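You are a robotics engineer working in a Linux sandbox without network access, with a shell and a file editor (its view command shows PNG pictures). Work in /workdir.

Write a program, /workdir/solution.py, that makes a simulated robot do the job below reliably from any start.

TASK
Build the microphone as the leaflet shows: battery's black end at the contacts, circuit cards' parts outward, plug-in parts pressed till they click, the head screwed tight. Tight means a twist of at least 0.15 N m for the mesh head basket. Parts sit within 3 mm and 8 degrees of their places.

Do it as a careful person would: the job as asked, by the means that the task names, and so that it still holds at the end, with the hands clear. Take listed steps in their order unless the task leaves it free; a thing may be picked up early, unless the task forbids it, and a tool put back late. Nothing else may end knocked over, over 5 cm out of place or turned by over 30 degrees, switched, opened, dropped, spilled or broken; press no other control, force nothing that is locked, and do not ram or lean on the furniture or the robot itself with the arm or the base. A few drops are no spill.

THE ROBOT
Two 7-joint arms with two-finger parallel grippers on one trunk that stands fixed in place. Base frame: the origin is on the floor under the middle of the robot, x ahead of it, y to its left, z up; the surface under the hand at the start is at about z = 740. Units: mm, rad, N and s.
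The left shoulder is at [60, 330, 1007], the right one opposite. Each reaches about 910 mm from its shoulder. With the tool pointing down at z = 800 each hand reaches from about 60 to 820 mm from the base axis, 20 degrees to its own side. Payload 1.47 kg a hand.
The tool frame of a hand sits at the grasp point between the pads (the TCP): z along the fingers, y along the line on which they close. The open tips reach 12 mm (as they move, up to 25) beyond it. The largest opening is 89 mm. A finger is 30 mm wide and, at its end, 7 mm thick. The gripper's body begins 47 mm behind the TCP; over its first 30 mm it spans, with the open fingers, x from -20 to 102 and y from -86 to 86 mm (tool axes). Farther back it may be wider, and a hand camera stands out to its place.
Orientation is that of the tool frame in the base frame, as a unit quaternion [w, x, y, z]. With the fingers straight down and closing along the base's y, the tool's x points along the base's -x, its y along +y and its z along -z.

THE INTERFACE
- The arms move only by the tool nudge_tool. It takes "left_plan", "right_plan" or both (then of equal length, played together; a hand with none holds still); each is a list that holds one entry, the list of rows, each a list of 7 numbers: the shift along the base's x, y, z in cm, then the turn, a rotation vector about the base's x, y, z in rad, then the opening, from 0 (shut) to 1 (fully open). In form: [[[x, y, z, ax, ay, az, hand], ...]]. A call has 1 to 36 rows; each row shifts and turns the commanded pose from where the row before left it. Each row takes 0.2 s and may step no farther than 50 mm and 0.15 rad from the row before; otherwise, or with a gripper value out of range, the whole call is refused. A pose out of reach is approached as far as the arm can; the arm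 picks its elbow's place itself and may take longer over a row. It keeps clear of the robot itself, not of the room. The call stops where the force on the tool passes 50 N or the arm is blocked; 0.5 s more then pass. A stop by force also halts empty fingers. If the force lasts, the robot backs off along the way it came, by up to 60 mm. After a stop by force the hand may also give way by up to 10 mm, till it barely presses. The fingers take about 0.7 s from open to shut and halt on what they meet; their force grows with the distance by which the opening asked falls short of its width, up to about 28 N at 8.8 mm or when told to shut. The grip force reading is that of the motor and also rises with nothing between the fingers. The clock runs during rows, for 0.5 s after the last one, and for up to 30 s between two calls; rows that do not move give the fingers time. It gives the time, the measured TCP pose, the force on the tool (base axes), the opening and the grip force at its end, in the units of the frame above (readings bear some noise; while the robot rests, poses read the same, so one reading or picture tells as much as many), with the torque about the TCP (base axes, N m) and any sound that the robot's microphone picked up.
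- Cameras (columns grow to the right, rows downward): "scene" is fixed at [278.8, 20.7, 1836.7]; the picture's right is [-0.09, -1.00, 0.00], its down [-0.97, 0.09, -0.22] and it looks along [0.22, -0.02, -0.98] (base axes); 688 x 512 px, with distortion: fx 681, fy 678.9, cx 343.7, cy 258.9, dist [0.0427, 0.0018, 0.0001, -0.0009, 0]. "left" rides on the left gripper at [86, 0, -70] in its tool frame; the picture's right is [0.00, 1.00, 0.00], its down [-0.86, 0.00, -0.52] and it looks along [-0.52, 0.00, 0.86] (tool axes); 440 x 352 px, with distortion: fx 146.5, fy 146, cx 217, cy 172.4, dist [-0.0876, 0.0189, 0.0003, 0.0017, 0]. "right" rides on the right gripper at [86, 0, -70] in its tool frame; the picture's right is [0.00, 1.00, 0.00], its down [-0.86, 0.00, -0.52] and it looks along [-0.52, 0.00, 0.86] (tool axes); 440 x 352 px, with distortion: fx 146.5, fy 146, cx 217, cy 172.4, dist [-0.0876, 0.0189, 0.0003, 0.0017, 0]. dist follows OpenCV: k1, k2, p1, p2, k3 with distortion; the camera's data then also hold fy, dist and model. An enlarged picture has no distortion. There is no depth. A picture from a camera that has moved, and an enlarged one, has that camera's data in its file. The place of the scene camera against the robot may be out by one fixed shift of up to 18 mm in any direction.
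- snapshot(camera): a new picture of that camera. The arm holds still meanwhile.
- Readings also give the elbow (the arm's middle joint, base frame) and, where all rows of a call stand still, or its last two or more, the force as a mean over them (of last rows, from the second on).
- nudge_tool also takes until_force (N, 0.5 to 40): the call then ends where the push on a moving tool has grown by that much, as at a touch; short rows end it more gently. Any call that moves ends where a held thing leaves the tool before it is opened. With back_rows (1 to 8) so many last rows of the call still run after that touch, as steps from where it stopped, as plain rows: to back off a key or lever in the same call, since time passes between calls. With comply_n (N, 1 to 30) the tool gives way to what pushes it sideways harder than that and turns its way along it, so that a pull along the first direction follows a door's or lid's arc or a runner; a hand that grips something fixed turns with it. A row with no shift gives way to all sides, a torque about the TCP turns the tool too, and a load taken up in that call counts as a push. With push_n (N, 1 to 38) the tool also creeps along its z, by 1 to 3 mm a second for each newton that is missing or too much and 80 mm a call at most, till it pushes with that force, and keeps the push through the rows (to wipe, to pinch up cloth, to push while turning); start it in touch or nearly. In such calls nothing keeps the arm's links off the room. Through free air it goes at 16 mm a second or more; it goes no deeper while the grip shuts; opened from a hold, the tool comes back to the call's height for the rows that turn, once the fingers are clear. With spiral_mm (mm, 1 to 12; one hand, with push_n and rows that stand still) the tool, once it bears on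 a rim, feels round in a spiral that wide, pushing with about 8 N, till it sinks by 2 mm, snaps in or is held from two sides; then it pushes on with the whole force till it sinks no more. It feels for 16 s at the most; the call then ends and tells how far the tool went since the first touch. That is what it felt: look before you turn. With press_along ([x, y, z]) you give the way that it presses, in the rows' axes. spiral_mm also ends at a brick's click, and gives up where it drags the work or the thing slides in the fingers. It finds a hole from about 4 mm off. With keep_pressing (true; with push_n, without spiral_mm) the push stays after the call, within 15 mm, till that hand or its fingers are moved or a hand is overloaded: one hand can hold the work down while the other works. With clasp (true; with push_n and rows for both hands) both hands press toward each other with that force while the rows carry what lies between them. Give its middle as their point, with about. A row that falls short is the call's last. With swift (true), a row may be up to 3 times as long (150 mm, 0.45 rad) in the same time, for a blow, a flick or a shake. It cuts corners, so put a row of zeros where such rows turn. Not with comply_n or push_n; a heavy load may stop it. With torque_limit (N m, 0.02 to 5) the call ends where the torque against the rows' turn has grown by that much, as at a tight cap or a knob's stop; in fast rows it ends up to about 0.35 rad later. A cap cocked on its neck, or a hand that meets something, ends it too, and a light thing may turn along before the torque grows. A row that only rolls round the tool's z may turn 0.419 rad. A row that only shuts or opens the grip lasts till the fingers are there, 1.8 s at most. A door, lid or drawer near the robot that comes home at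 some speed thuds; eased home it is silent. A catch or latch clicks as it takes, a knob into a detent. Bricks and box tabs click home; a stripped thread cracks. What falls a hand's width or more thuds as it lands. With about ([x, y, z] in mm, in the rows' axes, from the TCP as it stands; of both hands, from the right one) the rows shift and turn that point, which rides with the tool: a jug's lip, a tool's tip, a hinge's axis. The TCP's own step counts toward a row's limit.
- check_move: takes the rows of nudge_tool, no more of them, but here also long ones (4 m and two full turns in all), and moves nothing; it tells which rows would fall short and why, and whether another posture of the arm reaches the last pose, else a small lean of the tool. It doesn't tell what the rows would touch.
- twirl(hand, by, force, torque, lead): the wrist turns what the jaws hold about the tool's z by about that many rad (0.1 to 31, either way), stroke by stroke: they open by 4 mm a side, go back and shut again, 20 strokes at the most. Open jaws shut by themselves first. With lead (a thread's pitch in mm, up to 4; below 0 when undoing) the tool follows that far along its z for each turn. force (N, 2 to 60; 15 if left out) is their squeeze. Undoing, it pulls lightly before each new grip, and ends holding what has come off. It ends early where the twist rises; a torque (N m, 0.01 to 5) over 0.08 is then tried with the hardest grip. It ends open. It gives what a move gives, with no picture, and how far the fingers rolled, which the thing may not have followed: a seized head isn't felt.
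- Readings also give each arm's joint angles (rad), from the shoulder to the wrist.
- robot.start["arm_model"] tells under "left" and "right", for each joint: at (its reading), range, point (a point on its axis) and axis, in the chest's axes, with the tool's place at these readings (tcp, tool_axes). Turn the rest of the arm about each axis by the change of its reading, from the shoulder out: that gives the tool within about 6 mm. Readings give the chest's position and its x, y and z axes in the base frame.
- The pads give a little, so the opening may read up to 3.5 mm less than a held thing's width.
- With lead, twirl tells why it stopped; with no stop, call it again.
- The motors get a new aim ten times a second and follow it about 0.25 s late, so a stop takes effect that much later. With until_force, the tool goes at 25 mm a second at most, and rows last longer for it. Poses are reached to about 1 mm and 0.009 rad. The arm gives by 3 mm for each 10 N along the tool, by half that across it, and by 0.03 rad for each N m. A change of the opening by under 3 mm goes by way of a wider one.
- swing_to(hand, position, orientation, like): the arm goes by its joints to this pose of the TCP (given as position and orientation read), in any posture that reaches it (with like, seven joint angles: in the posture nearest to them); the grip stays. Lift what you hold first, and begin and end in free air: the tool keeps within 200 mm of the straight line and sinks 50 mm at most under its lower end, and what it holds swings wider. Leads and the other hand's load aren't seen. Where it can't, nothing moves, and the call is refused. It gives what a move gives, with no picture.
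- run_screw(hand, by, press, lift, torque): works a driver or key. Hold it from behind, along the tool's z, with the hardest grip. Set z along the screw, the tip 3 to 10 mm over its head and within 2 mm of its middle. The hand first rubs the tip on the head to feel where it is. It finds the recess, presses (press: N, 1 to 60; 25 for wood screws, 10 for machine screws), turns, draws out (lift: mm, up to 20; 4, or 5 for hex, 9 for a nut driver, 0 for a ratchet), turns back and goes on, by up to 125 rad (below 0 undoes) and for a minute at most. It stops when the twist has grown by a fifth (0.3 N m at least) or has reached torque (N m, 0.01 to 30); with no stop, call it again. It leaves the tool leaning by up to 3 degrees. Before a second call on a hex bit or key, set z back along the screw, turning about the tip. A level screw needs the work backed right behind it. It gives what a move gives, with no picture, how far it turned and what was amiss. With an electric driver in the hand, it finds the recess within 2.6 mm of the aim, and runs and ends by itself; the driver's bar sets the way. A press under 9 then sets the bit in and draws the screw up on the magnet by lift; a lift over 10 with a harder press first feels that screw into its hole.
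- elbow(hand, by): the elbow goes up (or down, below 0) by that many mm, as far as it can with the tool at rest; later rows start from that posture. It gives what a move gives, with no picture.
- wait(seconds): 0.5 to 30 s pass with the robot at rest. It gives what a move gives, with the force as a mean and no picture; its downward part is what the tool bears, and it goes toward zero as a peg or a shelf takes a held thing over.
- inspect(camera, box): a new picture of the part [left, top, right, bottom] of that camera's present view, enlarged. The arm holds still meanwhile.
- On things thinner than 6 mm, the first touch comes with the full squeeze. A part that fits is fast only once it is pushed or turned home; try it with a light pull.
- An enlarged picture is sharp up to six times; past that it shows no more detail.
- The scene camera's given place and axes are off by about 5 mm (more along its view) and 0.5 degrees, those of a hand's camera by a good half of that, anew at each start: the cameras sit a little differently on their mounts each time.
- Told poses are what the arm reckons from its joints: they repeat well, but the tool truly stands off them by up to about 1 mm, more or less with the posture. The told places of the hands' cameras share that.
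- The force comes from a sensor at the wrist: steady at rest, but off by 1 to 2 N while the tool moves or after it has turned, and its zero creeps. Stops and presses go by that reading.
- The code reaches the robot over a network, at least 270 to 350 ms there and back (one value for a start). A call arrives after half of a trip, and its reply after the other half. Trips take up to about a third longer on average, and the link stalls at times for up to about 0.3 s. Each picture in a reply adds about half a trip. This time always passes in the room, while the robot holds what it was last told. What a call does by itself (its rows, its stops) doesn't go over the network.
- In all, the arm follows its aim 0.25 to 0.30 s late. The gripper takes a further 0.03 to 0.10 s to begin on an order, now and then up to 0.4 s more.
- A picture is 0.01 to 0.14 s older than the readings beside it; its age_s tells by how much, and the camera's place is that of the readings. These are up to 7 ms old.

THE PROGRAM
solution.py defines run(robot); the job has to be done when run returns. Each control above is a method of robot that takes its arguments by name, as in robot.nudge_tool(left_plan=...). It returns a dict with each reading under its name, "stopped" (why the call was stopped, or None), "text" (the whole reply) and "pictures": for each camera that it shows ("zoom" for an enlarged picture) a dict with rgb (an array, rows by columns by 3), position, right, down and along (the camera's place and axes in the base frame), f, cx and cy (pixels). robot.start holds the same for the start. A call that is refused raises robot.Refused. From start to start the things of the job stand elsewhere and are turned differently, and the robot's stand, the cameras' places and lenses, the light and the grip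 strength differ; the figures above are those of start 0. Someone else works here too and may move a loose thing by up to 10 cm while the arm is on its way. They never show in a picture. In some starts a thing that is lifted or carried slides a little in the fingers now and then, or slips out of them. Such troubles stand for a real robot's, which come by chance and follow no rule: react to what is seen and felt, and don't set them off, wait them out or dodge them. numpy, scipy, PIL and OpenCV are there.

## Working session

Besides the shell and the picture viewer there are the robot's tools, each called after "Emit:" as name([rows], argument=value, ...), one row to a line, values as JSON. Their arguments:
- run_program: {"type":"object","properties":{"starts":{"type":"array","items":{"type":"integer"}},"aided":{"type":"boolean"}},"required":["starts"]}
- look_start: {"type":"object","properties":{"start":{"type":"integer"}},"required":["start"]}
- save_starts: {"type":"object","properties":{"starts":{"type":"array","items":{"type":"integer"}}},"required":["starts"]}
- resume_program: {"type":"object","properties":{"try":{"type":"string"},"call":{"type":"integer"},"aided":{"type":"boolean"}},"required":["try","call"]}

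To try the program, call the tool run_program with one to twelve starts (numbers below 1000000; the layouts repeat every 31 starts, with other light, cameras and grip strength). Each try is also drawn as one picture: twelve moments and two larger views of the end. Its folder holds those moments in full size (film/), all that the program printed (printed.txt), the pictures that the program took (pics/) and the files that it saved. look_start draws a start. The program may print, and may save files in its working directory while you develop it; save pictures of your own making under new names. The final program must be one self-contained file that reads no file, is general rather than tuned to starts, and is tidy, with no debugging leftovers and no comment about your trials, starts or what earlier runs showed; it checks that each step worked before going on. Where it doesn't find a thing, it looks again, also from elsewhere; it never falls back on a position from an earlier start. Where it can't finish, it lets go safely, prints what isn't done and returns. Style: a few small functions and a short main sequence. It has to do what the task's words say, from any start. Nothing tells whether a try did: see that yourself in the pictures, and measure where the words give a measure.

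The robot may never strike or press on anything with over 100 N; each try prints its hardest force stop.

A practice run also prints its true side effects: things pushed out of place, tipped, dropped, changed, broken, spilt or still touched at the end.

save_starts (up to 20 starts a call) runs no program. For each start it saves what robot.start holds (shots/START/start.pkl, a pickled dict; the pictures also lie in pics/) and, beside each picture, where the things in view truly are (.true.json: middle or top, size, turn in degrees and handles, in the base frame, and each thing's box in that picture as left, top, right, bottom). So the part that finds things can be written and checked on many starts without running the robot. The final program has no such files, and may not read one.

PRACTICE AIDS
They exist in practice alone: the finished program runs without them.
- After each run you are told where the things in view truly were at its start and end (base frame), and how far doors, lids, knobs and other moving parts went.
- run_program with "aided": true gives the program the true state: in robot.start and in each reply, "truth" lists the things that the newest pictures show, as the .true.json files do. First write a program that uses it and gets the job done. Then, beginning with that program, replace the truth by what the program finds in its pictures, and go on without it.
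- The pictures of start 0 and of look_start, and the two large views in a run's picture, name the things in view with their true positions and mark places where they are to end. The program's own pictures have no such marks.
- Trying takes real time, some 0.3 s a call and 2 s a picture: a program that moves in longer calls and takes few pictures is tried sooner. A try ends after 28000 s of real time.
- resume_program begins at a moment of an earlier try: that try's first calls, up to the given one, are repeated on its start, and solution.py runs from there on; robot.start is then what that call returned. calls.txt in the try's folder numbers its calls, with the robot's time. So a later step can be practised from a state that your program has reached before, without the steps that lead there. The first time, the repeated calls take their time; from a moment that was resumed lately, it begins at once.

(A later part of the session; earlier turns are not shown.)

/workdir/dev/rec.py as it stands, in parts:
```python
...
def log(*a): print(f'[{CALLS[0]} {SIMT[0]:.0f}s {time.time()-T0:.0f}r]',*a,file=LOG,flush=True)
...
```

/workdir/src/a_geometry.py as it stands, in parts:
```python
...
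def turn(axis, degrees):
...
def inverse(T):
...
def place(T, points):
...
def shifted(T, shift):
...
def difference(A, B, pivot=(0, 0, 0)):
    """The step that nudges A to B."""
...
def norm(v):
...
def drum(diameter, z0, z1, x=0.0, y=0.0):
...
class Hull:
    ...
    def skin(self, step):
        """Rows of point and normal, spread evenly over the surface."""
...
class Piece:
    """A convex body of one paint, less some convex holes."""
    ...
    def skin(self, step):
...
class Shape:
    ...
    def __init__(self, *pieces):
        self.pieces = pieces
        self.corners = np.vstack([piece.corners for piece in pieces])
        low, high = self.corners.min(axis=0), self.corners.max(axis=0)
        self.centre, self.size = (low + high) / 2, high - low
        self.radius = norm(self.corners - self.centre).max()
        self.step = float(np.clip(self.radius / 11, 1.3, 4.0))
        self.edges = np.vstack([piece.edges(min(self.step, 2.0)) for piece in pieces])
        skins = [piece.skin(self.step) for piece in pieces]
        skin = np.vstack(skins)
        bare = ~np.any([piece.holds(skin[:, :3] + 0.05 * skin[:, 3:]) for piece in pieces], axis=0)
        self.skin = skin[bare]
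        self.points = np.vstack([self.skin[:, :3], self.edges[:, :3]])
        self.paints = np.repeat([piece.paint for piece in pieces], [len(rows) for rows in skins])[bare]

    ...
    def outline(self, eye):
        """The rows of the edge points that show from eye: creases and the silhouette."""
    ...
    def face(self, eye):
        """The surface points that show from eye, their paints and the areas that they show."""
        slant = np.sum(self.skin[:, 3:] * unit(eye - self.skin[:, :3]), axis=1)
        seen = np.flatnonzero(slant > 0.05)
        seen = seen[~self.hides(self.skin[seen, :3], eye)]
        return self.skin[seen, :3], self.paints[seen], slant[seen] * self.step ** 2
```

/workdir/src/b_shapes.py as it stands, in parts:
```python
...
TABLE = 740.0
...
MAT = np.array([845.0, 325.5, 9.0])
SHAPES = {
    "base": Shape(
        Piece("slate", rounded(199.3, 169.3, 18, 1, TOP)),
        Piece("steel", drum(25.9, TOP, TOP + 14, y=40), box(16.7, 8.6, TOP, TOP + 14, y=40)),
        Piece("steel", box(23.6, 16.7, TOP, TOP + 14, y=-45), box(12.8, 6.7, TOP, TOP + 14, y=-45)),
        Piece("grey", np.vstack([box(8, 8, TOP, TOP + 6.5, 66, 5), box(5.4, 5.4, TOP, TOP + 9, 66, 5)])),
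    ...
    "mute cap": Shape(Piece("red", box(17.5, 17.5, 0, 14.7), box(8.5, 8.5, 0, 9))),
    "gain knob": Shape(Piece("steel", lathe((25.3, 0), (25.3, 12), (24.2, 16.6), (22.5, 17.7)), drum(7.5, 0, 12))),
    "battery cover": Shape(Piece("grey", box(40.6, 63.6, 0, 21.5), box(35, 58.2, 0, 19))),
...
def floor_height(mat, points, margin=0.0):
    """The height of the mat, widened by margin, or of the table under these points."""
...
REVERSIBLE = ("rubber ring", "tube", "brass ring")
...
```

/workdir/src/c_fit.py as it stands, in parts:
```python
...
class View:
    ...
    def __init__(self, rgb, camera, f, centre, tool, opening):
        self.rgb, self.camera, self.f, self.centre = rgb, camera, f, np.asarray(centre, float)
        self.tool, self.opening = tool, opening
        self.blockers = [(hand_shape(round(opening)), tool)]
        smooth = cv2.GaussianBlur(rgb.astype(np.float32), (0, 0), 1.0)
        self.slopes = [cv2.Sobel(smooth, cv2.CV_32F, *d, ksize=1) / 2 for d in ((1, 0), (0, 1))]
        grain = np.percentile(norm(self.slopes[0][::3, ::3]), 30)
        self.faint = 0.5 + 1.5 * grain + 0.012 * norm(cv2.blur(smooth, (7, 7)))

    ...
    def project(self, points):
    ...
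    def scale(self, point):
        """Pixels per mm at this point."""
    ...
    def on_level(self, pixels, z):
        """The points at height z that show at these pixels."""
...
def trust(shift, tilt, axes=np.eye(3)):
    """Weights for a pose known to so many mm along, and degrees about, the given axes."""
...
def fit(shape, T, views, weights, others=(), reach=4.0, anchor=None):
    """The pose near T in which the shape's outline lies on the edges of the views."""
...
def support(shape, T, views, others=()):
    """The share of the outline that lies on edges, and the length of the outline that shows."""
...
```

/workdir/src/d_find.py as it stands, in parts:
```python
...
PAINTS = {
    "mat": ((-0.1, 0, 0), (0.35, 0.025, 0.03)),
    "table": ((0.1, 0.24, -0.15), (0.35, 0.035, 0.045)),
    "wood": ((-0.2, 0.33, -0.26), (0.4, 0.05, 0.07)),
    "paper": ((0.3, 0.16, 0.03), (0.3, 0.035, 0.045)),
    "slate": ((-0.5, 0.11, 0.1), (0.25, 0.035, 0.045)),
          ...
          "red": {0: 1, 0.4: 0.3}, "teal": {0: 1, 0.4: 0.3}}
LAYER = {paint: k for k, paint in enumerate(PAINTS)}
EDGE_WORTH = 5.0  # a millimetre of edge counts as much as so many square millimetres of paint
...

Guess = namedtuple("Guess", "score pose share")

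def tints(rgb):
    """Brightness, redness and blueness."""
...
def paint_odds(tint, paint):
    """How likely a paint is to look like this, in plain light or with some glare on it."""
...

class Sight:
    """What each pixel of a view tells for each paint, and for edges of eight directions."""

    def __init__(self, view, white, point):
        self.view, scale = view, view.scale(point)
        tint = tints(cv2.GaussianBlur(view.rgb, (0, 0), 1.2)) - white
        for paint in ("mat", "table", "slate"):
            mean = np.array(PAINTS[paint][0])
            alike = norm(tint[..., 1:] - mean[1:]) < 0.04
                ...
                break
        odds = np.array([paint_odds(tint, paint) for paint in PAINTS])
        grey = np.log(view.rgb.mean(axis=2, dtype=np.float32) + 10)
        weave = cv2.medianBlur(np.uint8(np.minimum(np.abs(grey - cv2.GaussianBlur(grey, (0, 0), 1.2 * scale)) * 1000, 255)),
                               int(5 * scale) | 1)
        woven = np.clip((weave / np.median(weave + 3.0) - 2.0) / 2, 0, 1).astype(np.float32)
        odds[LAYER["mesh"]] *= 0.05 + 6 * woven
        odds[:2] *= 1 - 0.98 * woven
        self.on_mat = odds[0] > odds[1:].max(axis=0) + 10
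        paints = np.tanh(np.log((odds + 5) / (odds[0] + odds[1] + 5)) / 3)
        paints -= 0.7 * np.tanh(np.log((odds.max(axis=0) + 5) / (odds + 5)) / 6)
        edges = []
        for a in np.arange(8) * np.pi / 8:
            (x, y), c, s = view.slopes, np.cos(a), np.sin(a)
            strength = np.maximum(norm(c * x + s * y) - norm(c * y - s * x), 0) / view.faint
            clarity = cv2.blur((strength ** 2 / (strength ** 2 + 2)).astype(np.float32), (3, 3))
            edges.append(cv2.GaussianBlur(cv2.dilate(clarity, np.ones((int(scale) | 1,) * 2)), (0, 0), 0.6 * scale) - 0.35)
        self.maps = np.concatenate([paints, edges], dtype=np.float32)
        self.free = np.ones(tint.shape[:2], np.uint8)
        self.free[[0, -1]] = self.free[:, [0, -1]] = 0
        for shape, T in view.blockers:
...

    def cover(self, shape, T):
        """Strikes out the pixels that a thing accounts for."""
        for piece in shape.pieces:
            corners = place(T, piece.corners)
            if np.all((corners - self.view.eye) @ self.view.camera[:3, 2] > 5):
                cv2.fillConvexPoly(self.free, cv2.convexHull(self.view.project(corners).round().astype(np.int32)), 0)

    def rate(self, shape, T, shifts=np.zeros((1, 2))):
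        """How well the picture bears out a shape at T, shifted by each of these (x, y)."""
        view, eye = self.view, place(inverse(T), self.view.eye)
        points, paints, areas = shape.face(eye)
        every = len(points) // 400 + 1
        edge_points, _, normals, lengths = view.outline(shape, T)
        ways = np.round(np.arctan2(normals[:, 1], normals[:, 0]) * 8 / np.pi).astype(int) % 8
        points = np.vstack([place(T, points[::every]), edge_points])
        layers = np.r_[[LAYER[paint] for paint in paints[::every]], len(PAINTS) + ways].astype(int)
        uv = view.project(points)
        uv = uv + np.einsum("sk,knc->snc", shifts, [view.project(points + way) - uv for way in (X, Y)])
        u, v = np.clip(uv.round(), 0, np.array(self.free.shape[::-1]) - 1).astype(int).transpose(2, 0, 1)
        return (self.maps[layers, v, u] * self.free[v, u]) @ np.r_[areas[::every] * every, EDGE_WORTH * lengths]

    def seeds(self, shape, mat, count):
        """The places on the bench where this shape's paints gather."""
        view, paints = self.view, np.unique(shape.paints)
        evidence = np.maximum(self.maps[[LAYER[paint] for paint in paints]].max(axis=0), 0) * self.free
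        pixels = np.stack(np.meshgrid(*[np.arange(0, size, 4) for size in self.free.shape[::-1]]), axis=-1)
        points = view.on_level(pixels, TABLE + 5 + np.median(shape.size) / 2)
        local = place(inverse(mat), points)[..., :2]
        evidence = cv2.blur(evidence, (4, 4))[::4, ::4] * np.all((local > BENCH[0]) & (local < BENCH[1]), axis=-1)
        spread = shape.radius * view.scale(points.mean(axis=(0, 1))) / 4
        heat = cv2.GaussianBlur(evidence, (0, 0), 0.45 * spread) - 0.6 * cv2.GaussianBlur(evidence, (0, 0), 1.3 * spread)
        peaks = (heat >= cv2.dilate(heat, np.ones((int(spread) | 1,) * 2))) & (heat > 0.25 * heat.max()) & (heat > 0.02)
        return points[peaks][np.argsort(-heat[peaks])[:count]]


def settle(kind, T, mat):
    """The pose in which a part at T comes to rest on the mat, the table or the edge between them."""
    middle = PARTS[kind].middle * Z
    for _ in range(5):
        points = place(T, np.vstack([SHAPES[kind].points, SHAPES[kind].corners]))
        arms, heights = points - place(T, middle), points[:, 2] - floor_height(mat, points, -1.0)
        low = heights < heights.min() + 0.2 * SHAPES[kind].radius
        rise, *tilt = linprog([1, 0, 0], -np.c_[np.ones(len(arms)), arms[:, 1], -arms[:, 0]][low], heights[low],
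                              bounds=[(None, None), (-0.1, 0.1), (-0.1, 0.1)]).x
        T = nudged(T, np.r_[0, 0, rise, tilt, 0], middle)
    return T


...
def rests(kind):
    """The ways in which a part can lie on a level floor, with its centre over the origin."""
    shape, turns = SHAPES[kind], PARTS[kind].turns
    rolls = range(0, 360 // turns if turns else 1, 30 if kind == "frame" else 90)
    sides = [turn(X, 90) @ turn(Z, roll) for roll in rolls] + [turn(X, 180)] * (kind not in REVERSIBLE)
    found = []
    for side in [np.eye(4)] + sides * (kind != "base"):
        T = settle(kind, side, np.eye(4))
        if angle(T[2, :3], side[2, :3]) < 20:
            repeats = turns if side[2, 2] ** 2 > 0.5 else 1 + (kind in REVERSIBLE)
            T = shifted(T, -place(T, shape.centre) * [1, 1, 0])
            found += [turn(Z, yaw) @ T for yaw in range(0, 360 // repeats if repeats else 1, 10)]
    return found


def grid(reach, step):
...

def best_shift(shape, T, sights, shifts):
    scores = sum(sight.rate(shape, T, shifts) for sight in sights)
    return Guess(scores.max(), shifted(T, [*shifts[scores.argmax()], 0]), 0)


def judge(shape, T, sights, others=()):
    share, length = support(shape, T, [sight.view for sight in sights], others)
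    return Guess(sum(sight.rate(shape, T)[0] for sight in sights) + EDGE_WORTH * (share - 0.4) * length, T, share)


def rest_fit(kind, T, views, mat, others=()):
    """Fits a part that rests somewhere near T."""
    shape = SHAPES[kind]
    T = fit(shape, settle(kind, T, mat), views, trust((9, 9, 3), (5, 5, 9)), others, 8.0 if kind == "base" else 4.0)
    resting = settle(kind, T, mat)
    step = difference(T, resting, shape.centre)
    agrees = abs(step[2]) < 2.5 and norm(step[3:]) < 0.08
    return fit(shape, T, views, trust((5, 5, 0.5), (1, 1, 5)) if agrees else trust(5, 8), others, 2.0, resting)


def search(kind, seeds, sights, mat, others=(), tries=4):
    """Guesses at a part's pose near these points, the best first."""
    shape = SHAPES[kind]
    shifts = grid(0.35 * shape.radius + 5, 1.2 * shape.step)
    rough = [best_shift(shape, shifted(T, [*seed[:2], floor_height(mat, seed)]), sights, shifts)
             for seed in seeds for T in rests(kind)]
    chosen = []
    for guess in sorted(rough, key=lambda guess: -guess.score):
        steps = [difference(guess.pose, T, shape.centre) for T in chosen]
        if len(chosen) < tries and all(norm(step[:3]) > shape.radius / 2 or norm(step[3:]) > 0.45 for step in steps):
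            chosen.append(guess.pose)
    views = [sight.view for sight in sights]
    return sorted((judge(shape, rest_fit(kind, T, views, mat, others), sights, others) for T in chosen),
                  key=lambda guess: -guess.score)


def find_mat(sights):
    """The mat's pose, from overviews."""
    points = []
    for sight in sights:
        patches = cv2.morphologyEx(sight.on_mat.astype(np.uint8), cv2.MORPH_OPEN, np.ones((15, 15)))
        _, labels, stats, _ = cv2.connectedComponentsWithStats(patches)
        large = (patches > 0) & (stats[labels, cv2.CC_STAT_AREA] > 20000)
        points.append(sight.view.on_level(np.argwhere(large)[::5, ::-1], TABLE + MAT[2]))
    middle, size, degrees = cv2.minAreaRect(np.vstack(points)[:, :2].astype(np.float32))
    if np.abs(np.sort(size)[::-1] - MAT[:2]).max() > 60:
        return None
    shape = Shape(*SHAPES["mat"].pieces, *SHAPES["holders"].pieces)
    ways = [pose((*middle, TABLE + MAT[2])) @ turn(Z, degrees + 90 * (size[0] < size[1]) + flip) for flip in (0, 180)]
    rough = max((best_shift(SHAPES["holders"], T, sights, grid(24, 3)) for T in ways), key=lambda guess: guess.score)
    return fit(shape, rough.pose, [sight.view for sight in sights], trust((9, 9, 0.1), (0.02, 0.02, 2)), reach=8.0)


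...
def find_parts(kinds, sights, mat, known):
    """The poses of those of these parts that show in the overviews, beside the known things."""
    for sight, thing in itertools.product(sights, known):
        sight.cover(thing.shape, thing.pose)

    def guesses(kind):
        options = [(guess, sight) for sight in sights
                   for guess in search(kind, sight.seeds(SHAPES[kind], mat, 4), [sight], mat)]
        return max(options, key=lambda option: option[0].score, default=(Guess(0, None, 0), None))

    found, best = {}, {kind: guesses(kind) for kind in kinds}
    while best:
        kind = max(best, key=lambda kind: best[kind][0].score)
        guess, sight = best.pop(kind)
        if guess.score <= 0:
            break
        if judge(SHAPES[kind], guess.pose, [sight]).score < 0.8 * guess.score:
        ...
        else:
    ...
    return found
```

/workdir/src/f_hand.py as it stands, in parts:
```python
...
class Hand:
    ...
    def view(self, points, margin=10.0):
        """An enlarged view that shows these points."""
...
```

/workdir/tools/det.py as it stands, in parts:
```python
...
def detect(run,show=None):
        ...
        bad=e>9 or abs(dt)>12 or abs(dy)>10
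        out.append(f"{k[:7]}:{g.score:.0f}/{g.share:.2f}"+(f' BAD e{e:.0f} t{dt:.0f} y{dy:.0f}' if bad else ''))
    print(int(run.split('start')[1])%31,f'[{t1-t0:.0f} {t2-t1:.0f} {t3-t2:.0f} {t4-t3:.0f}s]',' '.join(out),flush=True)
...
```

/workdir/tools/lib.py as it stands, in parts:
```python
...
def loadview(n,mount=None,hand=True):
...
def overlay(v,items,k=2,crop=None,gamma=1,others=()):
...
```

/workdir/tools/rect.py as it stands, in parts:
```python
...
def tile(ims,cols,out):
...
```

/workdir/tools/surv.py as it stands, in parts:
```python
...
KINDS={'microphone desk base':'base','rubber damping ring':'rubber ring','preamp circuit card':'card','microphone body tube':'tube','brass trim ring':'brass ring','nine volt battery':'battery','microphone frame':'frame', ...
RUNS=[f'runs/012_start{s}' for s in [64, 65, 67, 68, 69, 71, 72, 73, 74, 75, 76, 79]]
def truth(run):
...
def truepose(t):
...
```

View /workdir/view/a.png

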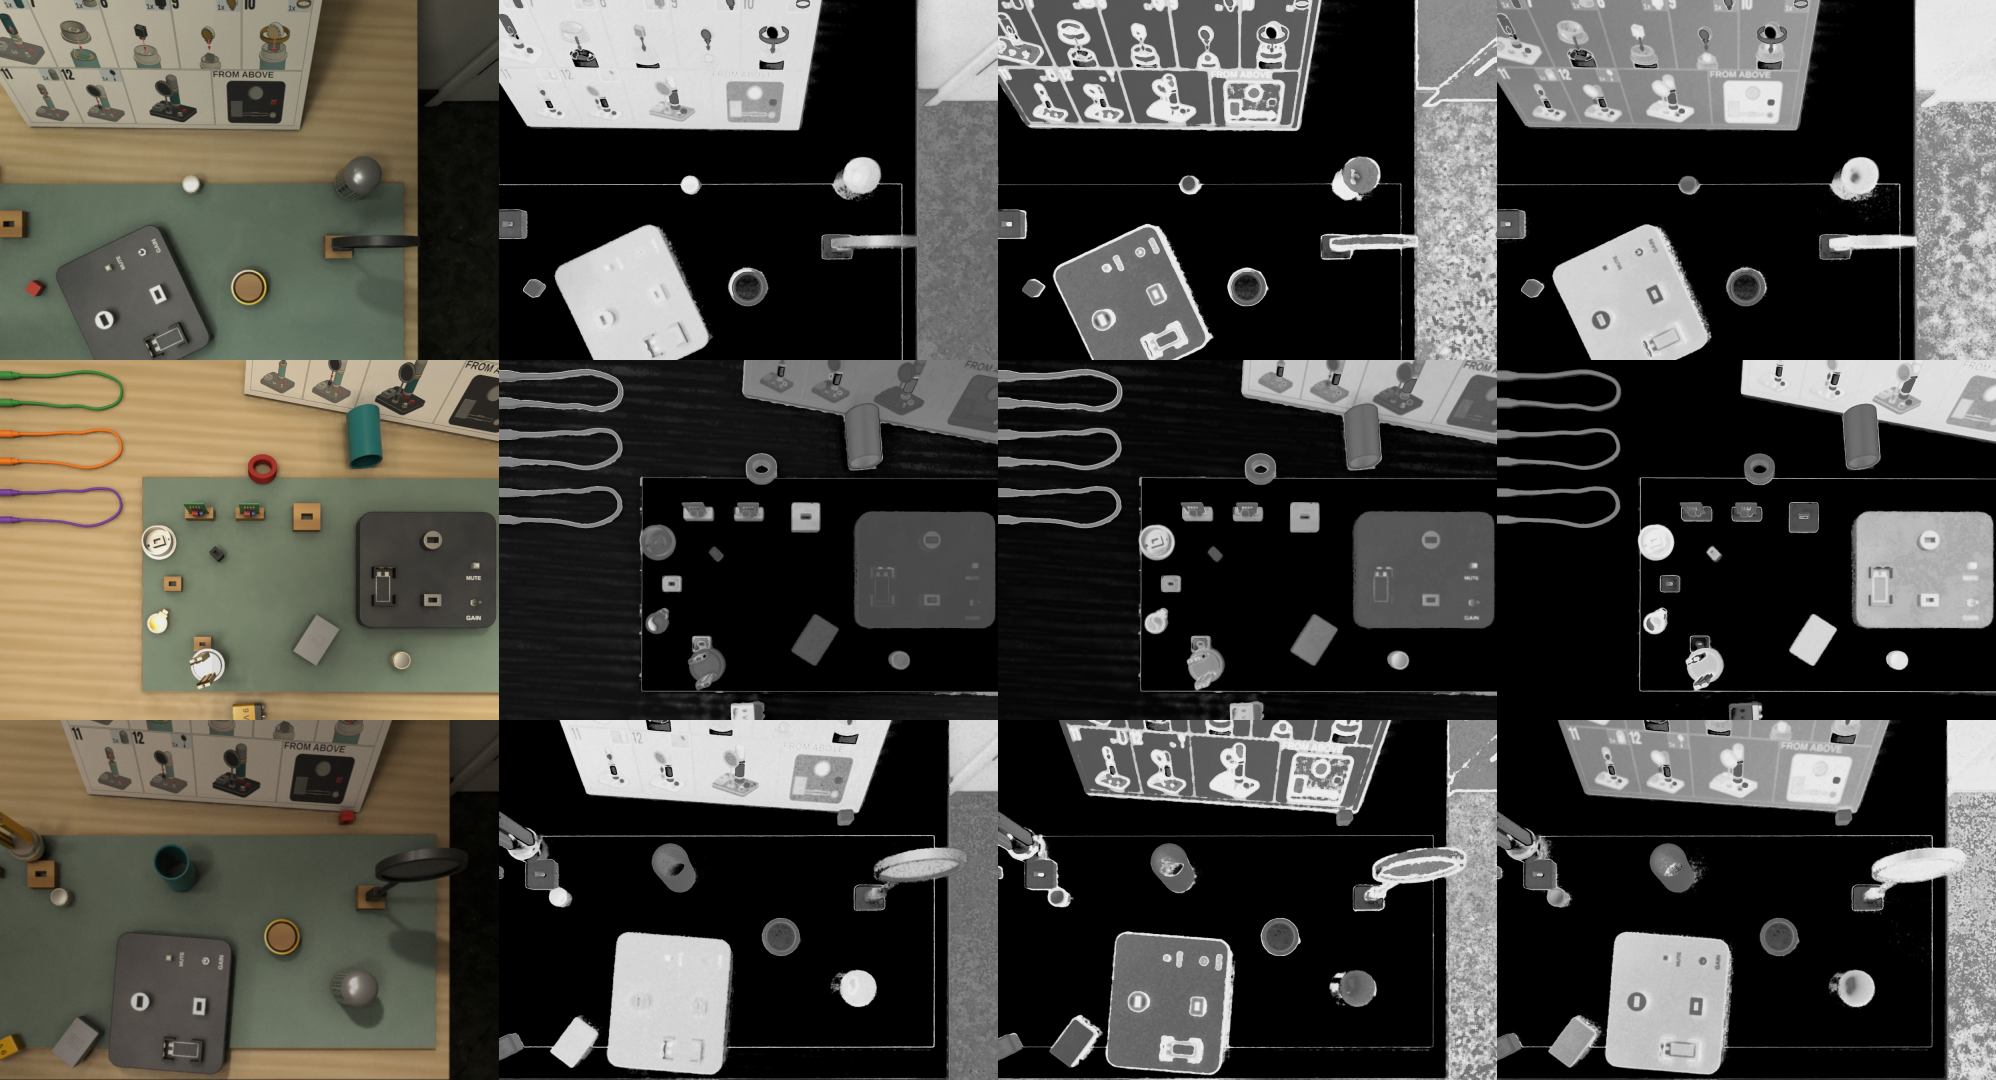

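```bash
cd /workdir && export OMP_NUM_THREADS=1 OPENBLAS_NUM_THREADS=1; python3 - <<'E'
s=open('src/d_find.py').read()
s=s.replace('''        self.on_mat = odds[0] > odds[1:].max(axis=0) + 10
''','''        self.ground = np.where(odds.max(axis=0) > 100, odds.argmax(axis=0), -1)
''')
s=s.replace('''        edges = []
''','''        paints = np.maximum(paints, [[[-0.2 if paint == "mesh" else -1.0]] for paint in PAINTS])
        edges = []
''')
s=s.replace('''    def rate(self''','''    def patches(self, *paints):
        """The pixels (column, row) of the large patches of these paints."""
        mask = np.isin(self.ground, [LAYER[paint] for paint in paints]).astype(np.uint8)
        mask = cv2.morphologyEx(mask, cv2.MORPH_OPEN, np.ones((15, 15)))
        _, labels, stats, _ = cv2.connectedComponentsWithStats(mask)
        return np.argwhere((mask > 0) & (stats[labels, cv2.CC_STAT_AREA] > 20000))[:, ::-1]

    def keep_to_table(self):
        pixels = self.patches("mat", "table")
        if len(pixels):
            self.free *= cv2.fillConvexPoly(np.zeros_like(self.free), cv2.convexHull(pixels.astype(np.int32)), 1)

    def rate(self''')
a=s.index('    points = []\n    for sight in sights:\n        patches'); b=s.index('    middle, size, degrees')
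s=s[:a]+'''    points = [sight.view.on_level(sight.patches("mat")[::5], TABLE + MAT[2]) for sight in sights]
'''+s[b:]
s=s.replace('''+ [turn(X, 180)] * (kind not in REVERSIBLE)''','''+ [turn(X, 180)] * (kind not in (*REVERSIBLE, "battery"))''')
s=s.replace('''    return Guess(sum(sight.rate(shape, T)[0] for sight in sights) + EDGE_WORTH * (share - 0.4) * length, T, share)''',
'''    score = sum(sight.rate(shape, T)[0] for sight in sights) + EDGE_WORTH * (share - 0.4) * length
    return Guess(score * (0.9 if T[2, 2] < -0.5 else 1), T, share)''')
s=s.replace('''    for sight, thing in itertools.product(sights, known):
        sight.cover(thing.shape, thing.pose)
''','''    for sight in sights:
        sight.keep_to_table()
        for thing in known:
            sight.cover(thing.shape, thing.pose)
''')
open('src/d_find.py','w').write(s)
s=open('src/b_shapes.py').read()
s=s.replace('''(22.5, 17.7)), drum(7.5, 0, 12))),''','''(22.5, 17.7)), drum(7.5, 0, 12)),
                       Piece("steel", drum(20.3, 17.7, 17.9))),''')
open('src/b_shapes.py','w').write(s)
E
cat > tools/detall.sh <<'E'
cd /workdir; export OMP_NUM_THREADS=1 OPENBLAS_NUM_THREADS=1
(python3 tools/det.py 64 65 67 68 69 71 73 > /tmp/d1 2>&1 & python3 tools/det.py 72 74 75 76 79 46 > /tmp/d2 2>&1; wait); cat /tmp/d1 /tmp/d2
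E
sed -i 's/bad=e>9 /bad=e>13 /' tools/det.py; bash tools/detall.sh
```

```text
2 [4 2 3 38s] base:33752/0.80 battery:1793/0.60 rubber :2544/0.75 mute ca:786/0.87 gain kn:918/0.63 battery:3506/0.76 frame:2647/0.66 tube:3098/0.71 deck:4155/0.70 saddle:850/0.89 capsule:1301/0.61 basket:3003/0.50
3 [4 2 3 41s] base:32709/0.72 battery:1514/0.64 rubber :2515/0.78 mute ca:709/0.82 gain kn:1061/0.53 battery:3393/0.80 frame:3589/0.70 tube:1872/0.69 deck:3954/0.80 saddle:915/0.88 capsule:1480/0.75 basket:2919/0.61
5 [4 2 5 40s] base:34712/0.73 battery:1774/0.65 rubber :2308/0.69 mute ca:815/0.89 gain kn:851/0.46 battery:3712/0.90 frame:1783/0.51 tube:4108/0.70 deck:3318/0.75 saddle:921/0.82 capsule:1345/0.69 basket:1113/0.42
6 [4 2 4 40s] base:32656/0.67 battery:1687/0.63 rubber :2413/0.67 mute ca:824/0.85 gain kn:806/0.40 battery:3132/0.67 frame:6433/0.78 tube:2680/0.49 deck:2839/0.53 saddle:828/0.69 capsule:725/0.36 BAD e8 t-13 y0 basket:946/0.33 BAD e3 t173 y0
7 [4 2 3 32s] base:33694/0.70 battery:1978/0.69 rubber :2464/0.69 mute ca:691/0.77 gain kn:816/0.50 battery:3360/0.67 frame:3719/0.70 tube:1880/0.61 deck:4182/0.68 saddle:755/0.83 capsule:675/0.50 basket:2469/0.46
9 [4 2 3 35s] base:34054/0.74 battery:1406/0.59 BAD e4 t21 y0 rubber :2243/0.65 mute ca:857/0.86 gain kn:872/0.45 battery:3657/0.81 frame:3088/0.73 tube:3671/0.66 deck:4222/0.68 saddle:786/0.67 capsule:1489/0.68 basket:1523/0.37
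11 [4 2 3 29s] base:36058/0.72 battery:1766/0.69 rubber :2462/0.71 mute ca:758/0.84 gain kn:1117/0.51 battery:3325/0.72 frame:4744/0.67 tube:2895/0.58 deck:3877/0.66 saddle:544/0.67 capsule:1483/0.72 basket:1338/0.38
10 [4 2 3 28s] base:33554/0.70 battery:1544/0.61 rubber :2626/0.71 mute ca:705/0.71 gain kn:975/0.48 battery:3321/0.57 frame:2887/0.68 tube:2954/0.70 deck:3755/0.64 saddle:820/0.88 capsule:876/0.56 basket:438/0.36 BAD e545 t92 y0
12 [4 2 4 40s] base:33870/0.73 battery:1603/0.63 rubber :2231/0.68 mute ca:812/0.89 gain kn:1010/0.47 battery:3791/0.91 frame:2933/0.69 tube:3844/0.69 deck:3832/0.64 saddle:708/0.77 capsule:1263/0.60 basket:1018/0.35
13 [4 2 4 38s] base:34281/0.73 battery:1927/0.73 rubber :2706/0.76 mute ca:898/0.89 gain kn:793/0.64 BAD e3 t180 y0 battery:3484/0.81 frame:2881/0.72 tube:3436/0.62 deck:3766/0.64 saddle:754/0.82 capsule:1098/0.61 basket:2139/0.64
14 [5 2 3 34s] base:36050/0.72 battery:1625/0.65 rubber :2503/0.70 mute ca:719/0.83 gain kn:1128/0.62 battery:3268/0.77 frame:2875/0.77 tube:4666/0.78 deck:4037/0.70 saddle:320/0.39 BAD e661 t98 y80 capsule:974/0.56 basket:3294/0.53
17 [4 2 3 39s] base:29249/0.67 battery:1402/0.57 BAD e6 t18 y1 rubber :2518/0.70 mute ca:509/0.62 gain kn:937/0.50 battery:3947/0.87 frame:3970/0.73 tube:2996/0.52 deck:3958/0.70 saddle:802/0.92 capsule:1361/0.71 basket:1119/0.41
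15 [4 2 3 37s] base:33800/0.74 battery:1766/0.70 BAD e6 t12 y0 rubber :2232/0.55 mute ca:740/0.73 gain kn:796/0.47 battery:3692/0.81 frame:3032/0.58 tube:2048/0.54 deck:3868/0.65 saddle:740/0.73 capsule:918/0.53 basket:2023/0.51 BAD e13 t2 y0
```

```bash
cd /workdir && export OMP_NUM_THREADS=1 OPENBLAS_NUM_THREADS=1; cat > /tmp/b.py <<'E'
exec(open('/workdir/tools/surv.py').read())
ims=[]
for run in RUNS:
    vs=[loadview(f'{run}/{n}') for n in('left','right')]; tt=truth(run); k='basket'
    t=[x for x in tt if KINDS[x['name']]==k][0]; c=np.array(t['centre']); v=min(vs,key=lambda v:norm(v.eye-c))
    if t['tilt']>45: continue
    T=fit(SHAPES[k],truepose(t),[v],trust((9,9,1),1),reach=8)
    print(support(SHAPES[k],T,[v]))
    ims.append(cv2.resize(overlay(v,[(SHAPES[k],T)],3,(c,48),.6),(390,390)))
tile(ims,5,'view/a.png')
E
python3 /tmp/b.py; ls runs/006_start4 | head -50 | tr '\n' ' '
```

```text
(np.float64(0.3692528569948811), np.float64(531.6566025471939))
(np.float64(0.3365855978697171), np.float64(494.29146441607156))
(np.float64(0.3726558715040023), np.float64(523.9672752150847))
(np.float64(0.46093655114111215), np.float64(548.3900176038029))
(np.float64(0.36681143830473), np.float64(562.8929225680663))
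(np.float64(0.10994230359853382), np.float64(527.3304212410965))
(np.float64(0.37542720511998856), np.float64(485.33626422007245))
(np.float64(0.3420006873401607), np.float64(498.7633999983426))
(np.float64(0.5655433396054753), np.float64(535.2722086613996))
(np.float64(0.30890850567305966), np.float64(513.0980024362125))
basket_0.pkl basket_0.png basket_45.pkl basket_45.png basket_90.pkl basket_90.png basket_bot.pkl basket_bot.png basket_own.pkl basket_own.png basket_ownfull.pkl basket_ownfull.png batterycover_0.pkl batterycover_0.png batterycover_45.pkl batterycover_45.png batterycover_90.pkl batterycover_90.png batterycover_bot.pkl batterycover_bot.png batterycover_own.pkl batterycover_own.png batterycover_ownfull.pkl batterycover_ownfull.png brass_0.pkl brass_0.png brass_45.pkl brass_45.png brass_90.pkl brass_90.png brass_bot.pkl brass_bot.png brass_own.pkl brass_own.png brass_ownfull.pkl brass_ownfull.png calls.txt card_0.pkl card_0.png card_45.pkl card_45.png card_90.pkl card_90.png card_bot.pkl card_bot.png card_own.pkl card_own.png card_ownfull.pkl card_ownfull.png deck_0.pkl 
```

View /workdir/view/a.png

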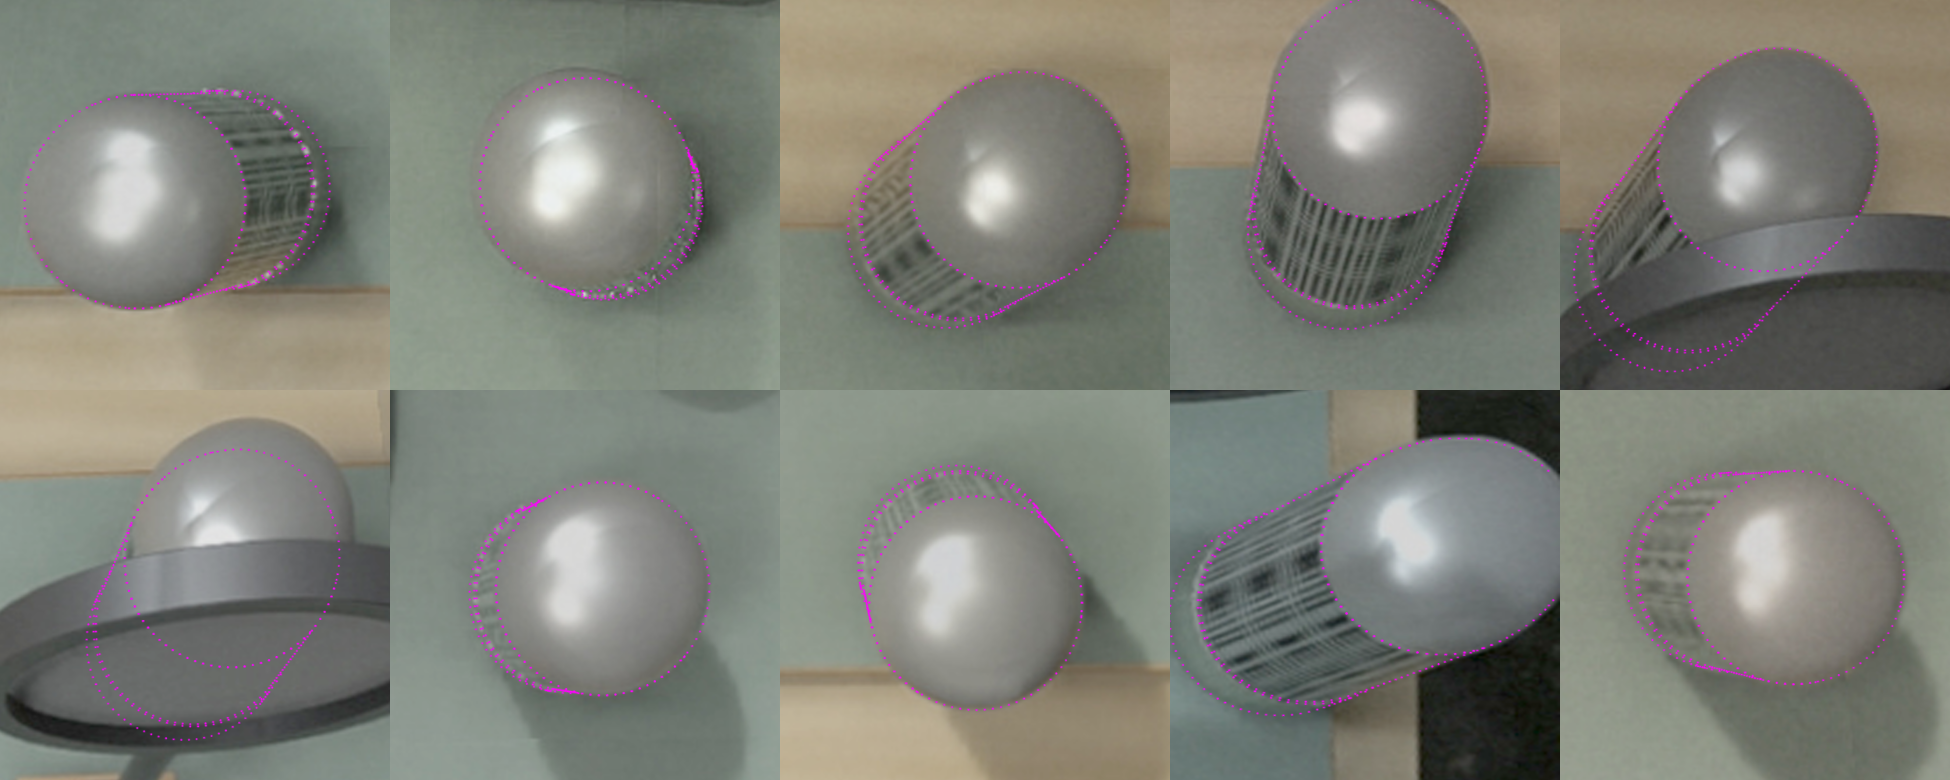

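```bash
cd /workdir && export OMP_NUM_THREADS=1 OPENBLAS_NUM_THREADS=1; python3 - <<'E'
s=open('src/c_fit.py').read()
s=s.replace('''        self.slopes = [cv2.Sobel(smooth, cv2''','''        vivid = 2 * smooth - smooth.mean(axis=2, keepdims=True)
        self.slopes = [cv2.Sobel(vivid, cv2''')
open('src/c_fit.py','w').write(s)
s=open('src/a_geometry.py').read()
s=s.replace('''"""The surface points that show from eye, their paints and the areas that they show."""''','''"""The rows of the surface points that show from eye, their paints and the areas that they show."""''')
s=s.replace("return self.skin[seen, :3], self.paints[seen]","return self.skin[seen], self.paints[seen]")
s=s.replace('''        self.edges = np.vstack([piece.edges(min(self.step, 2.0)) for piece in pieces])
''','''        edges = [piece.edges(min(self.step, 2.0)) for piece in pieces]
        for k, piece in enumerate(pieces):
            for later in edges[k + 1:]:
                later[cKDTree(edges[k][:, :3]).query(later[:, :3])[0] < 0.8, 12] *= 0.3
        self.edges = np.vstack(edges)
''').replace("for k, piece in enumerate(pieces):\n            for later in edges[k + 1:]:\n                later[cKDTree(edges[k][:, :3])","for k, earlier in enumerate(edges):\n            for later in edges[k + 1:]:\n                later[cKDTree(earlier[:, :3])")
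open('src/a_geometry.py','w').write(s)
s=open('src/d_find.py').read()
a=s.index('    def rate(self'); b=s.index('    def seeds(')
s=s[:a]+'''    def rate(self, shape, T, shifts=np.zeros((1, 2))):
        """How well the picture bears out a shape at T, shifted by each of these (x, y); and the best it could do."""
        view = self.view
        rows, paints, areas = shape.face(place(inverse(T), view.eye))
        areas *= np.where(np.isin(paints, MIRRORS) & (rows[:, 3:] @ T[2, :3] < 0.4), 0.3, 1)
        every = len(rows) // 400 + 1
        edge_points, _, normals, lengths = view.outline(shape, T)
        ways = np.round(np.arctan2(normals[:, 1], normals[:, 0]) * 8 / np.pi).astype(int) % 8
        points = np.vstack([place(T, rows[::every, :3]), edge_points])
        layers = np.r_[[LAYER[paint] for paint in paints[::every]], len(PAINTS) + ways].astype(int)
        weights = np.r_[areas[::every] * every, EDGE_WORTH * lengths]
        uv = view.project(points)
        uv = uv + np.einsum("sk,knc->snc", shifts, [view.project(points + way) - uv for way in (X, Y)])
        u, v = np.clip(uv.round(), 0, np.array(self.free.shape[::-1]) - 1).astype(int).transpose(2, 0, 1)
        return (self.maps[layers, v, u] * self.free[v, u]) @ weights, weights.sum()

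'''+s[b:]
s=s.replace('LAYER = {','MIRRORS = ("steel", "gold")\nLAYER = {')
s=s.replace('"score pose share"','"score pose quality"')
s=s.replace('def settle(kind, T, mat):','def settle(kind, T, mat, margin=0.0):').replace('floor_height(mat, points, -1.0)','floor_height(mat, points, margin)')
a=s.index('def best_shift'); b=s.index('def find_mat')
s=s[:a]+'''def best_shift(shape, T, sights, shifts):
    scores = sum(sight.rate(shape, T, shifts)[0] for sight in sights)
    return Guess(scores.max(), shifted(T, [*shifts[scores.argmax()], 0]), 0)


def judge(shape, T, sights, others=()):
    """A guess with its score, and that as a share of what a perfect picture would give."""
    share, length = support(shape, T, [sight.view for sight in sights], others)
    ratings = [sight.rate(shape, T) for sight in sights]
    score = sum(scores[0] for scores, _ in ratings) + EDGE_WORTH * (share - 0.4) * length
    return Guess(score * (0.9 if T[2, 2] < -0.5 else 1), T, score / (sum(most for _, most in ratings) + 1))


def distinct(shape, poses, shift, radians, count):
    """The first of these poses that differ from one another."""
    chosen = []
    for T in poses:
        steps = [difference(T, other, shape.centre) for other in chosen]
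        if len(chosen) < count and all(norm(step[:3]) > shift or norm(step[3:]) > radians for step in steps):
            chosen.append(T)
    return chosen


def rest_fit(kind, T, views, mat, others=(), reach=4.0):
    """Fits a part that rests somewhere near T."""
    shape = SHAPES[kind]
    T = fit(shape, T, views, trust((9, 9, 3), (5, 5, 9)), others, reach)
    resting = settle(kind, T, mat, -1.0)
    step = difference(T, resting, shape.centre)
    if abs(step[2]) < 2.5 and norm(step[3:]) < 0.08:
        return fit(shape, T, views, trust((5, 5, 0.5), (1, 1, 5)), others, 2.0, resting)
    return fit(shape, T, views, trust(3, 5), others, 2.0)


def search(kind, seed, sights, mat, others=(), tries=3):
    """Poses in which a part may lie near the point seed."""
    shape, views = SHAPES[kind], [sight.view for sight in sights]
    shifts = grid(0.35 * shape.radius + 5, 1.2 * shape.step)
    rough = [best_shift(shape, shifted(T, [*seed[:2], floor_height(mat, seed)]), sights, shifts) for T in rests(kind)]
    rough = [guess.pose for guess in sorted(rough, key=lambda guess: -guess.score) if guess.score > 0]
    return [rest_fit(kind, resting, views, mat, others, 8.0 if kind == "base" else 4.0)
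            for T in distinct(shape, rough, shape.radius / 2, 0.45, tries)
            for resting in distinct(shape, [settle(kind, T, mat, margin) for margin in (-4, 4)], 2, 0.05, 2)]


'''+s[b:]
a=s.index('    def guesses(kind):')
s=s[:a]+'''    tried = {(kind, sight): ([], []) for kind in kinds for sight in sights}

    def best_guess(kind):
        guesses = [Guess(0, None, 0)]
        for sight in sights:
            seeds, poses = tried[kind, sight]
            for seed in sight.seeds(SHAPES[kind], mat, 3):
                if all(norm(seed - old) > 8 for old in seeds):
                    seeds.append(seed)
                    poses += search(kind, seed, [sight], mat)
            guesses += [judge(SHAPES[kind], T, [sight]) for T in poses]
        return max(guesses, key=lambda guess: guess.score * guess.quality)

    found, hopes = {}, {kind: best_guess(kind) for kind in kinds}
    while hopes:
        kind = max(hopes, key=lambda kind: hopes[kind].score * hopes[kind].quality)
        hope, guess = hopes.pop(kind), best_guess(kind)
        if guess.score < 0.8 * hope.score:
            hopes[kind] = guess
        elif guess.score > 0:
            found[kind] = guess
            for sight in sights:
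                sight.cover(SHAPES[kind], guess.pose)
    return found
'''
open('src/d_find.py','w').write(s)
E
sed -i 's/{g.score:.0f}\/{g.share:.2f}/{g.quality:.2f}/' tools/det.py; bash tools/detall.sh
```

```text
Still running in the background as job /tmp/bash_jobs.1000/323dcd9a7d8e (pid 3838).
```

```bash
cat /tmp/d1 /tmp/d2; top -bn1 | head -12
```

```text
2 [4 2 3 36s] base:0.85 battery:0.73 rubber :0.81 mute ca:0.88 gain kn:0.57 battery:0.80 frame:0.42 tube:0.73 deck:0.76 saddle:0.86 capsule:0.65 basket:0.48
3 [4 2 3 43s] base:0.81 battery:0.69 rubber :0.79 mute ca:0.90 gain kn:0.82 BAD e6 t172 y0 battery:0.82 frame:0.71 tube:0.46 deck:0.81 saddle:0.83 capsule:0.70 basket:0.59
5 [4 2 3 34s] base:0.85 battery:0.71 rubber :0.76 mute ca:0.90 gain kn:0.64 BAD e3 t179 y0 battery:0.97 frame:0.30 tube:0.72 deck:0.73 saddle:0.84 capsule:0.63 basket:0.38
6 [4 2 3 36s] base:0.80 battery:0.54 rubber :0.75 mute ca:0.78 gain kn:0.73 BAD e2 t169 y0 battery:0.80 frame:0.77 tube:0.53 deck:0.85 BAD e7 t178 y-0 saddle:0.73 capsule:0.47 basket:0.46
7 [4 2 3 39s] base:0.82 battery:0.66 rubber :0.76 mute ca:0.93 gain kn:0.62 BAD e7 t180 y0 battery:0.81 frame:0.73 tube:0.42 deck:0.75 saddle:0.79 capsule:0.53 basket:0.53
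9 [4 2 3 40s] base:0.83 battery:0.68 rubber :0.85 mute ca:0.81 gain kn:0.65 BAD e2 t179 y0 battery:0.83 frame:0.75 tube:0.58 deck:0.75 saddle:0.65 capsule:0.62 basket:0.32
11 [4 2 3 37s] base:0.87 battery:0.53 rubber :0.80 mute ca:0.87 gain kn:0.65 battery:0.84 frame:0.58 tube:0.52 deck:0.75 saddle:0.61 capsule:0.64 basket:0.38
top - 01:36:50 up  2:38,  0 users,  load average: 1.01, 1.12, 1.13
Tasks: 83 total, 2 running, 81 sleep, 0 d-sleep, 0 stopped, 0 zombie
%Cpu(s): 52.4 us,  2.4 sy,  0.0 ni, 45.2 id,  0.0 wa,  0.0 hi,  0.0 si,  0.0 st 
MiB Mem :   3984.7 total,   3169.0 free,    771.5 used,    266.3 buff/cache     
MiB Swap:      0.0 total,      0.0 free,      0.0 used.   3213.3 avail Mem 

  PID USER      PR  NI    VIRT    RES    SHR S  %CPU  %MEM     TIME+ COMMAND
 3845 agent     20   0  907676 520316  61280 R  99.2  12.8  15:12.29 python3.13
    1 root      10 -10   65408  13152   9920 S   0.0   0.3   0:23.81 process_a+
    2 root      20   0       0      0      0 S   0.0   0.0   0:00.00 kthreadd
    3 root      20   0       0      0      0 S   0.0   0.0   0:00.00 pool_work+
    4 root       0 -20       0      0      0 I   0.0   0.0   0:00.00 kworker/R+
```

```bash
cd /workdir && kill -- -$(cat /tmp/bash_jobs.1000/323dcd9a7d8e/pid); export OMP_NUM_THREADS=1 OPENBLAS_NUM_THREADS=1; python3 - <<'E'
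s=open('src/b_shapes.py').read()
s=s.replace('''drum(7.5, 0, 12)),
                       Piece("steel", drum(20.3, 17.7, 17.9))),''','''drum(7.5, 0, 12))),''')
open('src/b_shapes.py','w').write(s)
s=open('src/d_find.py').read()
s=s.replace('''    score = sum(scores[0] for scores, _ in ratings) + EDGE_WORTH * (share - 0.4) * length
    return Guess(score * (0.9 if''','''    score = max(0, sum(scores[0] for scores, _ in ratings) + EDGE_WORTH * (share - 0.4) * length)
    return Guess(score * (0.8 if''')
a=s.index('class Sight'); b=s.index('    def cover(')
s=s[:a]+'''def weave(view, scale):
    """How much each pixel looks like fine mesh, from 0 to 1."""
    light = np.log(view.rgb.mean(axis=2, dtype=np.float32) + 10)
    ripple = np.abs(light - cv2.GaussianBlur(light, (0, 0), 1.2 * scale))
    ripple = cv2.medianBlur(np.uint8(np.minimum(ripple * 1000, 255)), int(5 * scale) | 1).astype(np.float32)
    return np.clip(ripple / (np.median(ripple) + 3) / 2 - 1, 0, 1)


def edge_map(view, radians, scale):
    """How clear an edge with this normal lies near each pixel, from 0 to 1."""
    (x, y), c, s = view.slopes, np.float32(np.cos(radians)), np.float32(np.sin(radians))
    strength = np.maximum(norm(c * x + s * y) - norm(c * y - s * x), 0) / view.faint
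    clarity = cv2.blur(strength ** 2 / (strength ** 2 + 2), (3, 3))
    return cv2.GaussianBlur(cv2.dilate(clarity, np.ones((int(scale) | 1,) * 2)), (0, 0), 0.6 * scale)


class Sight:
    """What each pixel of a view tells, in per cent, for each paint and for edges of eight directions."""

    def __init__(self, view, white, point):
        self.view, scale = view, view.scale(point)
        tint = tints(cv2.GaussianBlur(view.rgb, (0, 0), 1.2)) - white
        for paint in ("mat", "table", "slate"):
            mean = np.array(PAINTS[paint][0])
            alike = norm(tint[..., 1:] - mean[1:]) < 0.04
            if alike.mean() > 0.08:
                tint[..., 0] -= np.median(tint[alike, 0]) - mean[0] - 0.1
                break
        woven = weave(view, scale)
        odds = [paint_odds(tint, paint) * (0.05 + 6 * woven if paint == "mesh" else 1) + 5 for paint in PAINTS]
        ground, top = (odds[0] + odds[1] - 10) * (1 - 0.98 * woven) + 5, functools.reduce(np.maximum, odds)
        self.bare = [(odds[k] == top) & (top > 100) for k in (0, 1)]
        self.maps = np.zeros((len(PAINTS) + 8, *top.shape), np.int8)
        for k, paint in enumerate(PAINTS):
            evidence = np.tanh(np.log(odds[k] / ground) / 3) - 0.7 * np.tanh(np.log(top / odds[k]) / 6)
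            self.maps[k] = 100 * np.maximum(evidence, -0.2 if paint == "mesh" else -1)
        for k in range(8):
            self.maps[len(PAINTS) + k] = 100 * edge_map(view, k * np.pi / 8, scale) - 35
        self.free = np.ones(top.shape, np.int8)
        self.free[[0, -1]] = self.free[:, [0, -1]] = 0
        for shape, T in view.blockers:
            self.cover(shape, T)

'''+s[b:]
a=s.index('    def patches('); b=s.index('    def rate(')
s=s[:a]+'''    def keep_to_table(self):
        pixels = large_patches(self.bare[0] | self.bare[1])
        if len(pixels):
            self.free *= cv2.fillConvexPoly(np.zeros_like(self.free), cv2.convexHull(pixels.astype(np.int32)), 1)

'''+s[b:]
s=s.replace('''class Sight:''','''def large_patches(mask):
    """The pixels (column, row) of a mask's large patches."""
    mask = cv2.morphologyEx(mask.astype(np.uint8), cv2.MORPH_OPEN, np.ones((15, 15)))
    _, labels, stats, _ = cv2.connectedComponentsWithStats(mask)
    return np.argwhere((mask > 0) & (stats[labels, cv2.CC_STAT_AREA] > 20000))[:, ::-1]


class Sight:''')
s=s.replace('sight.patches("mat")[::5]','large_patches(sight.bare[0])[::5]')
s=s.replace("self.free[v, u]) @ weights, weights.sum()","self.free[v, u]) @ weights / 100, weights.sum()")
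s=s.replace("evidence = np.maximum(self.maps[[LAYER[paint] for paint in paints]].max(axis=0), 0) * self.free","evidence = np.maximum(self.maps[[LAYER[paint] for paint in paints]].max(axis=0), 0) * self.free / np.float32(100)")
open('src/d_find.py','w').write(s)
s=open('src/c_fit.py').read()
s=s.replace("self.faint = 0.5 + 1.5 * grain +","self.faint = 0.5 + 1.5 * float(grain) +")
open('src/c_fit.py','w').write(s)
E
timeout 560 bash tools/detall.sh
```

```text
2 [3 2 3 29s] base:0.84 battery:0.73 rubber :0.82 mute ca:0.88 gain kn:0.57 battery:0.80 frame:0.43 tube:0.72 deck:0.75 saddle:0.86 capsule:0.64 basket:0.46
3 [3 2 3 38s] base:0.80 battery:0.67 rubber :0.79 mute ca:0.89 gain kn:0.79 battery:0.81 frame:0.70 tube:0.47 deck:0.80 saddle:0.83 capsule:0.69 basket:0.58
5 [3 1 3 31s] base:0.85 battery:0.70 rubber :0.75 mute ca:0.89 gain kn:0.65 battery:0.97 frame:0.48 tube:0.72 deck:0.73 saddle:0.84 capsule:0.62 basket:0.38
6 [3 2 3 33s] base:0.79 battery:0.54 rubber :0.74 mute ca:0.78 gain kn:0.72 battery:0.79 frame:0.77 tube:0.53 deck:0.85 BAD e7 t178 y-0 saddle:0.73 capsule:0.46 basket:0.46
7 [3 1 3 36s] base:0.81 battery:0.65 rubber :0.76 mute ca:0.92 gain kn:0.61 battery:0.81 frame:0.72 tube:0.44 deck:0.75 saddle:0.78 capsule:0.52 basket:0.53
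9 [3 1 3 39s] base:0.83 battery:0.67 rubber :0.84 mute ca:0.80 gain kn:0.63 battery:0.82 frame:0.74 tube:0.58 deck:0.75 saddle:0.64 capsule:0.61 basket:0.32
11 [3 1 3 32s] base:0.87 battery:0.53 rubber :0.80 mute ca:0.87 gain kn:0.82 battery:0.83 frame:0.58 tube:0.52 deck:0.75 saddle:0.61 capsule:0.63 basket:0.38
10 [3 2 3 35s] base:0.84 battery:0.43 rubber :0.82 mute ca:0.75 gain kn:0.83 battery:0.81 frame:0.55 tube:0.53 deck:0.67 saddle:0.84 capsule:0.66 BAD e204 t-91 y0 basket:0.10
12 [3 2 3 30s] base:0.85 battery:0.61 rubber :0.77 mute ca:0.87 gain kn:0.69 battery:0.91 frame:0.62 tube:0.59 deck:0.70 saddle:0.75 capsule:0.56 basket:0.31
13 [3 1 3 31s] base:0.86 battery:0.67 rubber :0.82 mute ca:0.83 gain kn:0.64 battery:0.87 frame:0.67 tube:0.55 deck:0.67 saddle:0.81 capsule:0.49 basket:0.41
14 [3 2 3 30s] base:0.89 battery:0.62 BAD e4 t12 y-0 rubber :0.76 mute ca:0.89 gain kn:0.80 battery:0.73 frame:0.71 tube:0.73 deck:0.75 saddle:0.79 capsule:0.50 basket:0.53
17 [3 2 3 38s] base:0.74 battery:0.67 rubber :0.80 mute ca:0.55 gain kn:0.70 battery:0.87 frame:0.65 tube:0.57 deck:0.72 saddle:0.87 capsule:0.65 basket:0.27
15 [3 2 3 40s] base:0.83 battery:0.64 rubber :0.75 mute ca:0.87 gain kn:0.64 battery:0.82 frame:0.58 tube:0.57 deck:0.69 saddle:0.63 capsule:0.66 BAD e671 t-86 y0 basket:0.49
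```

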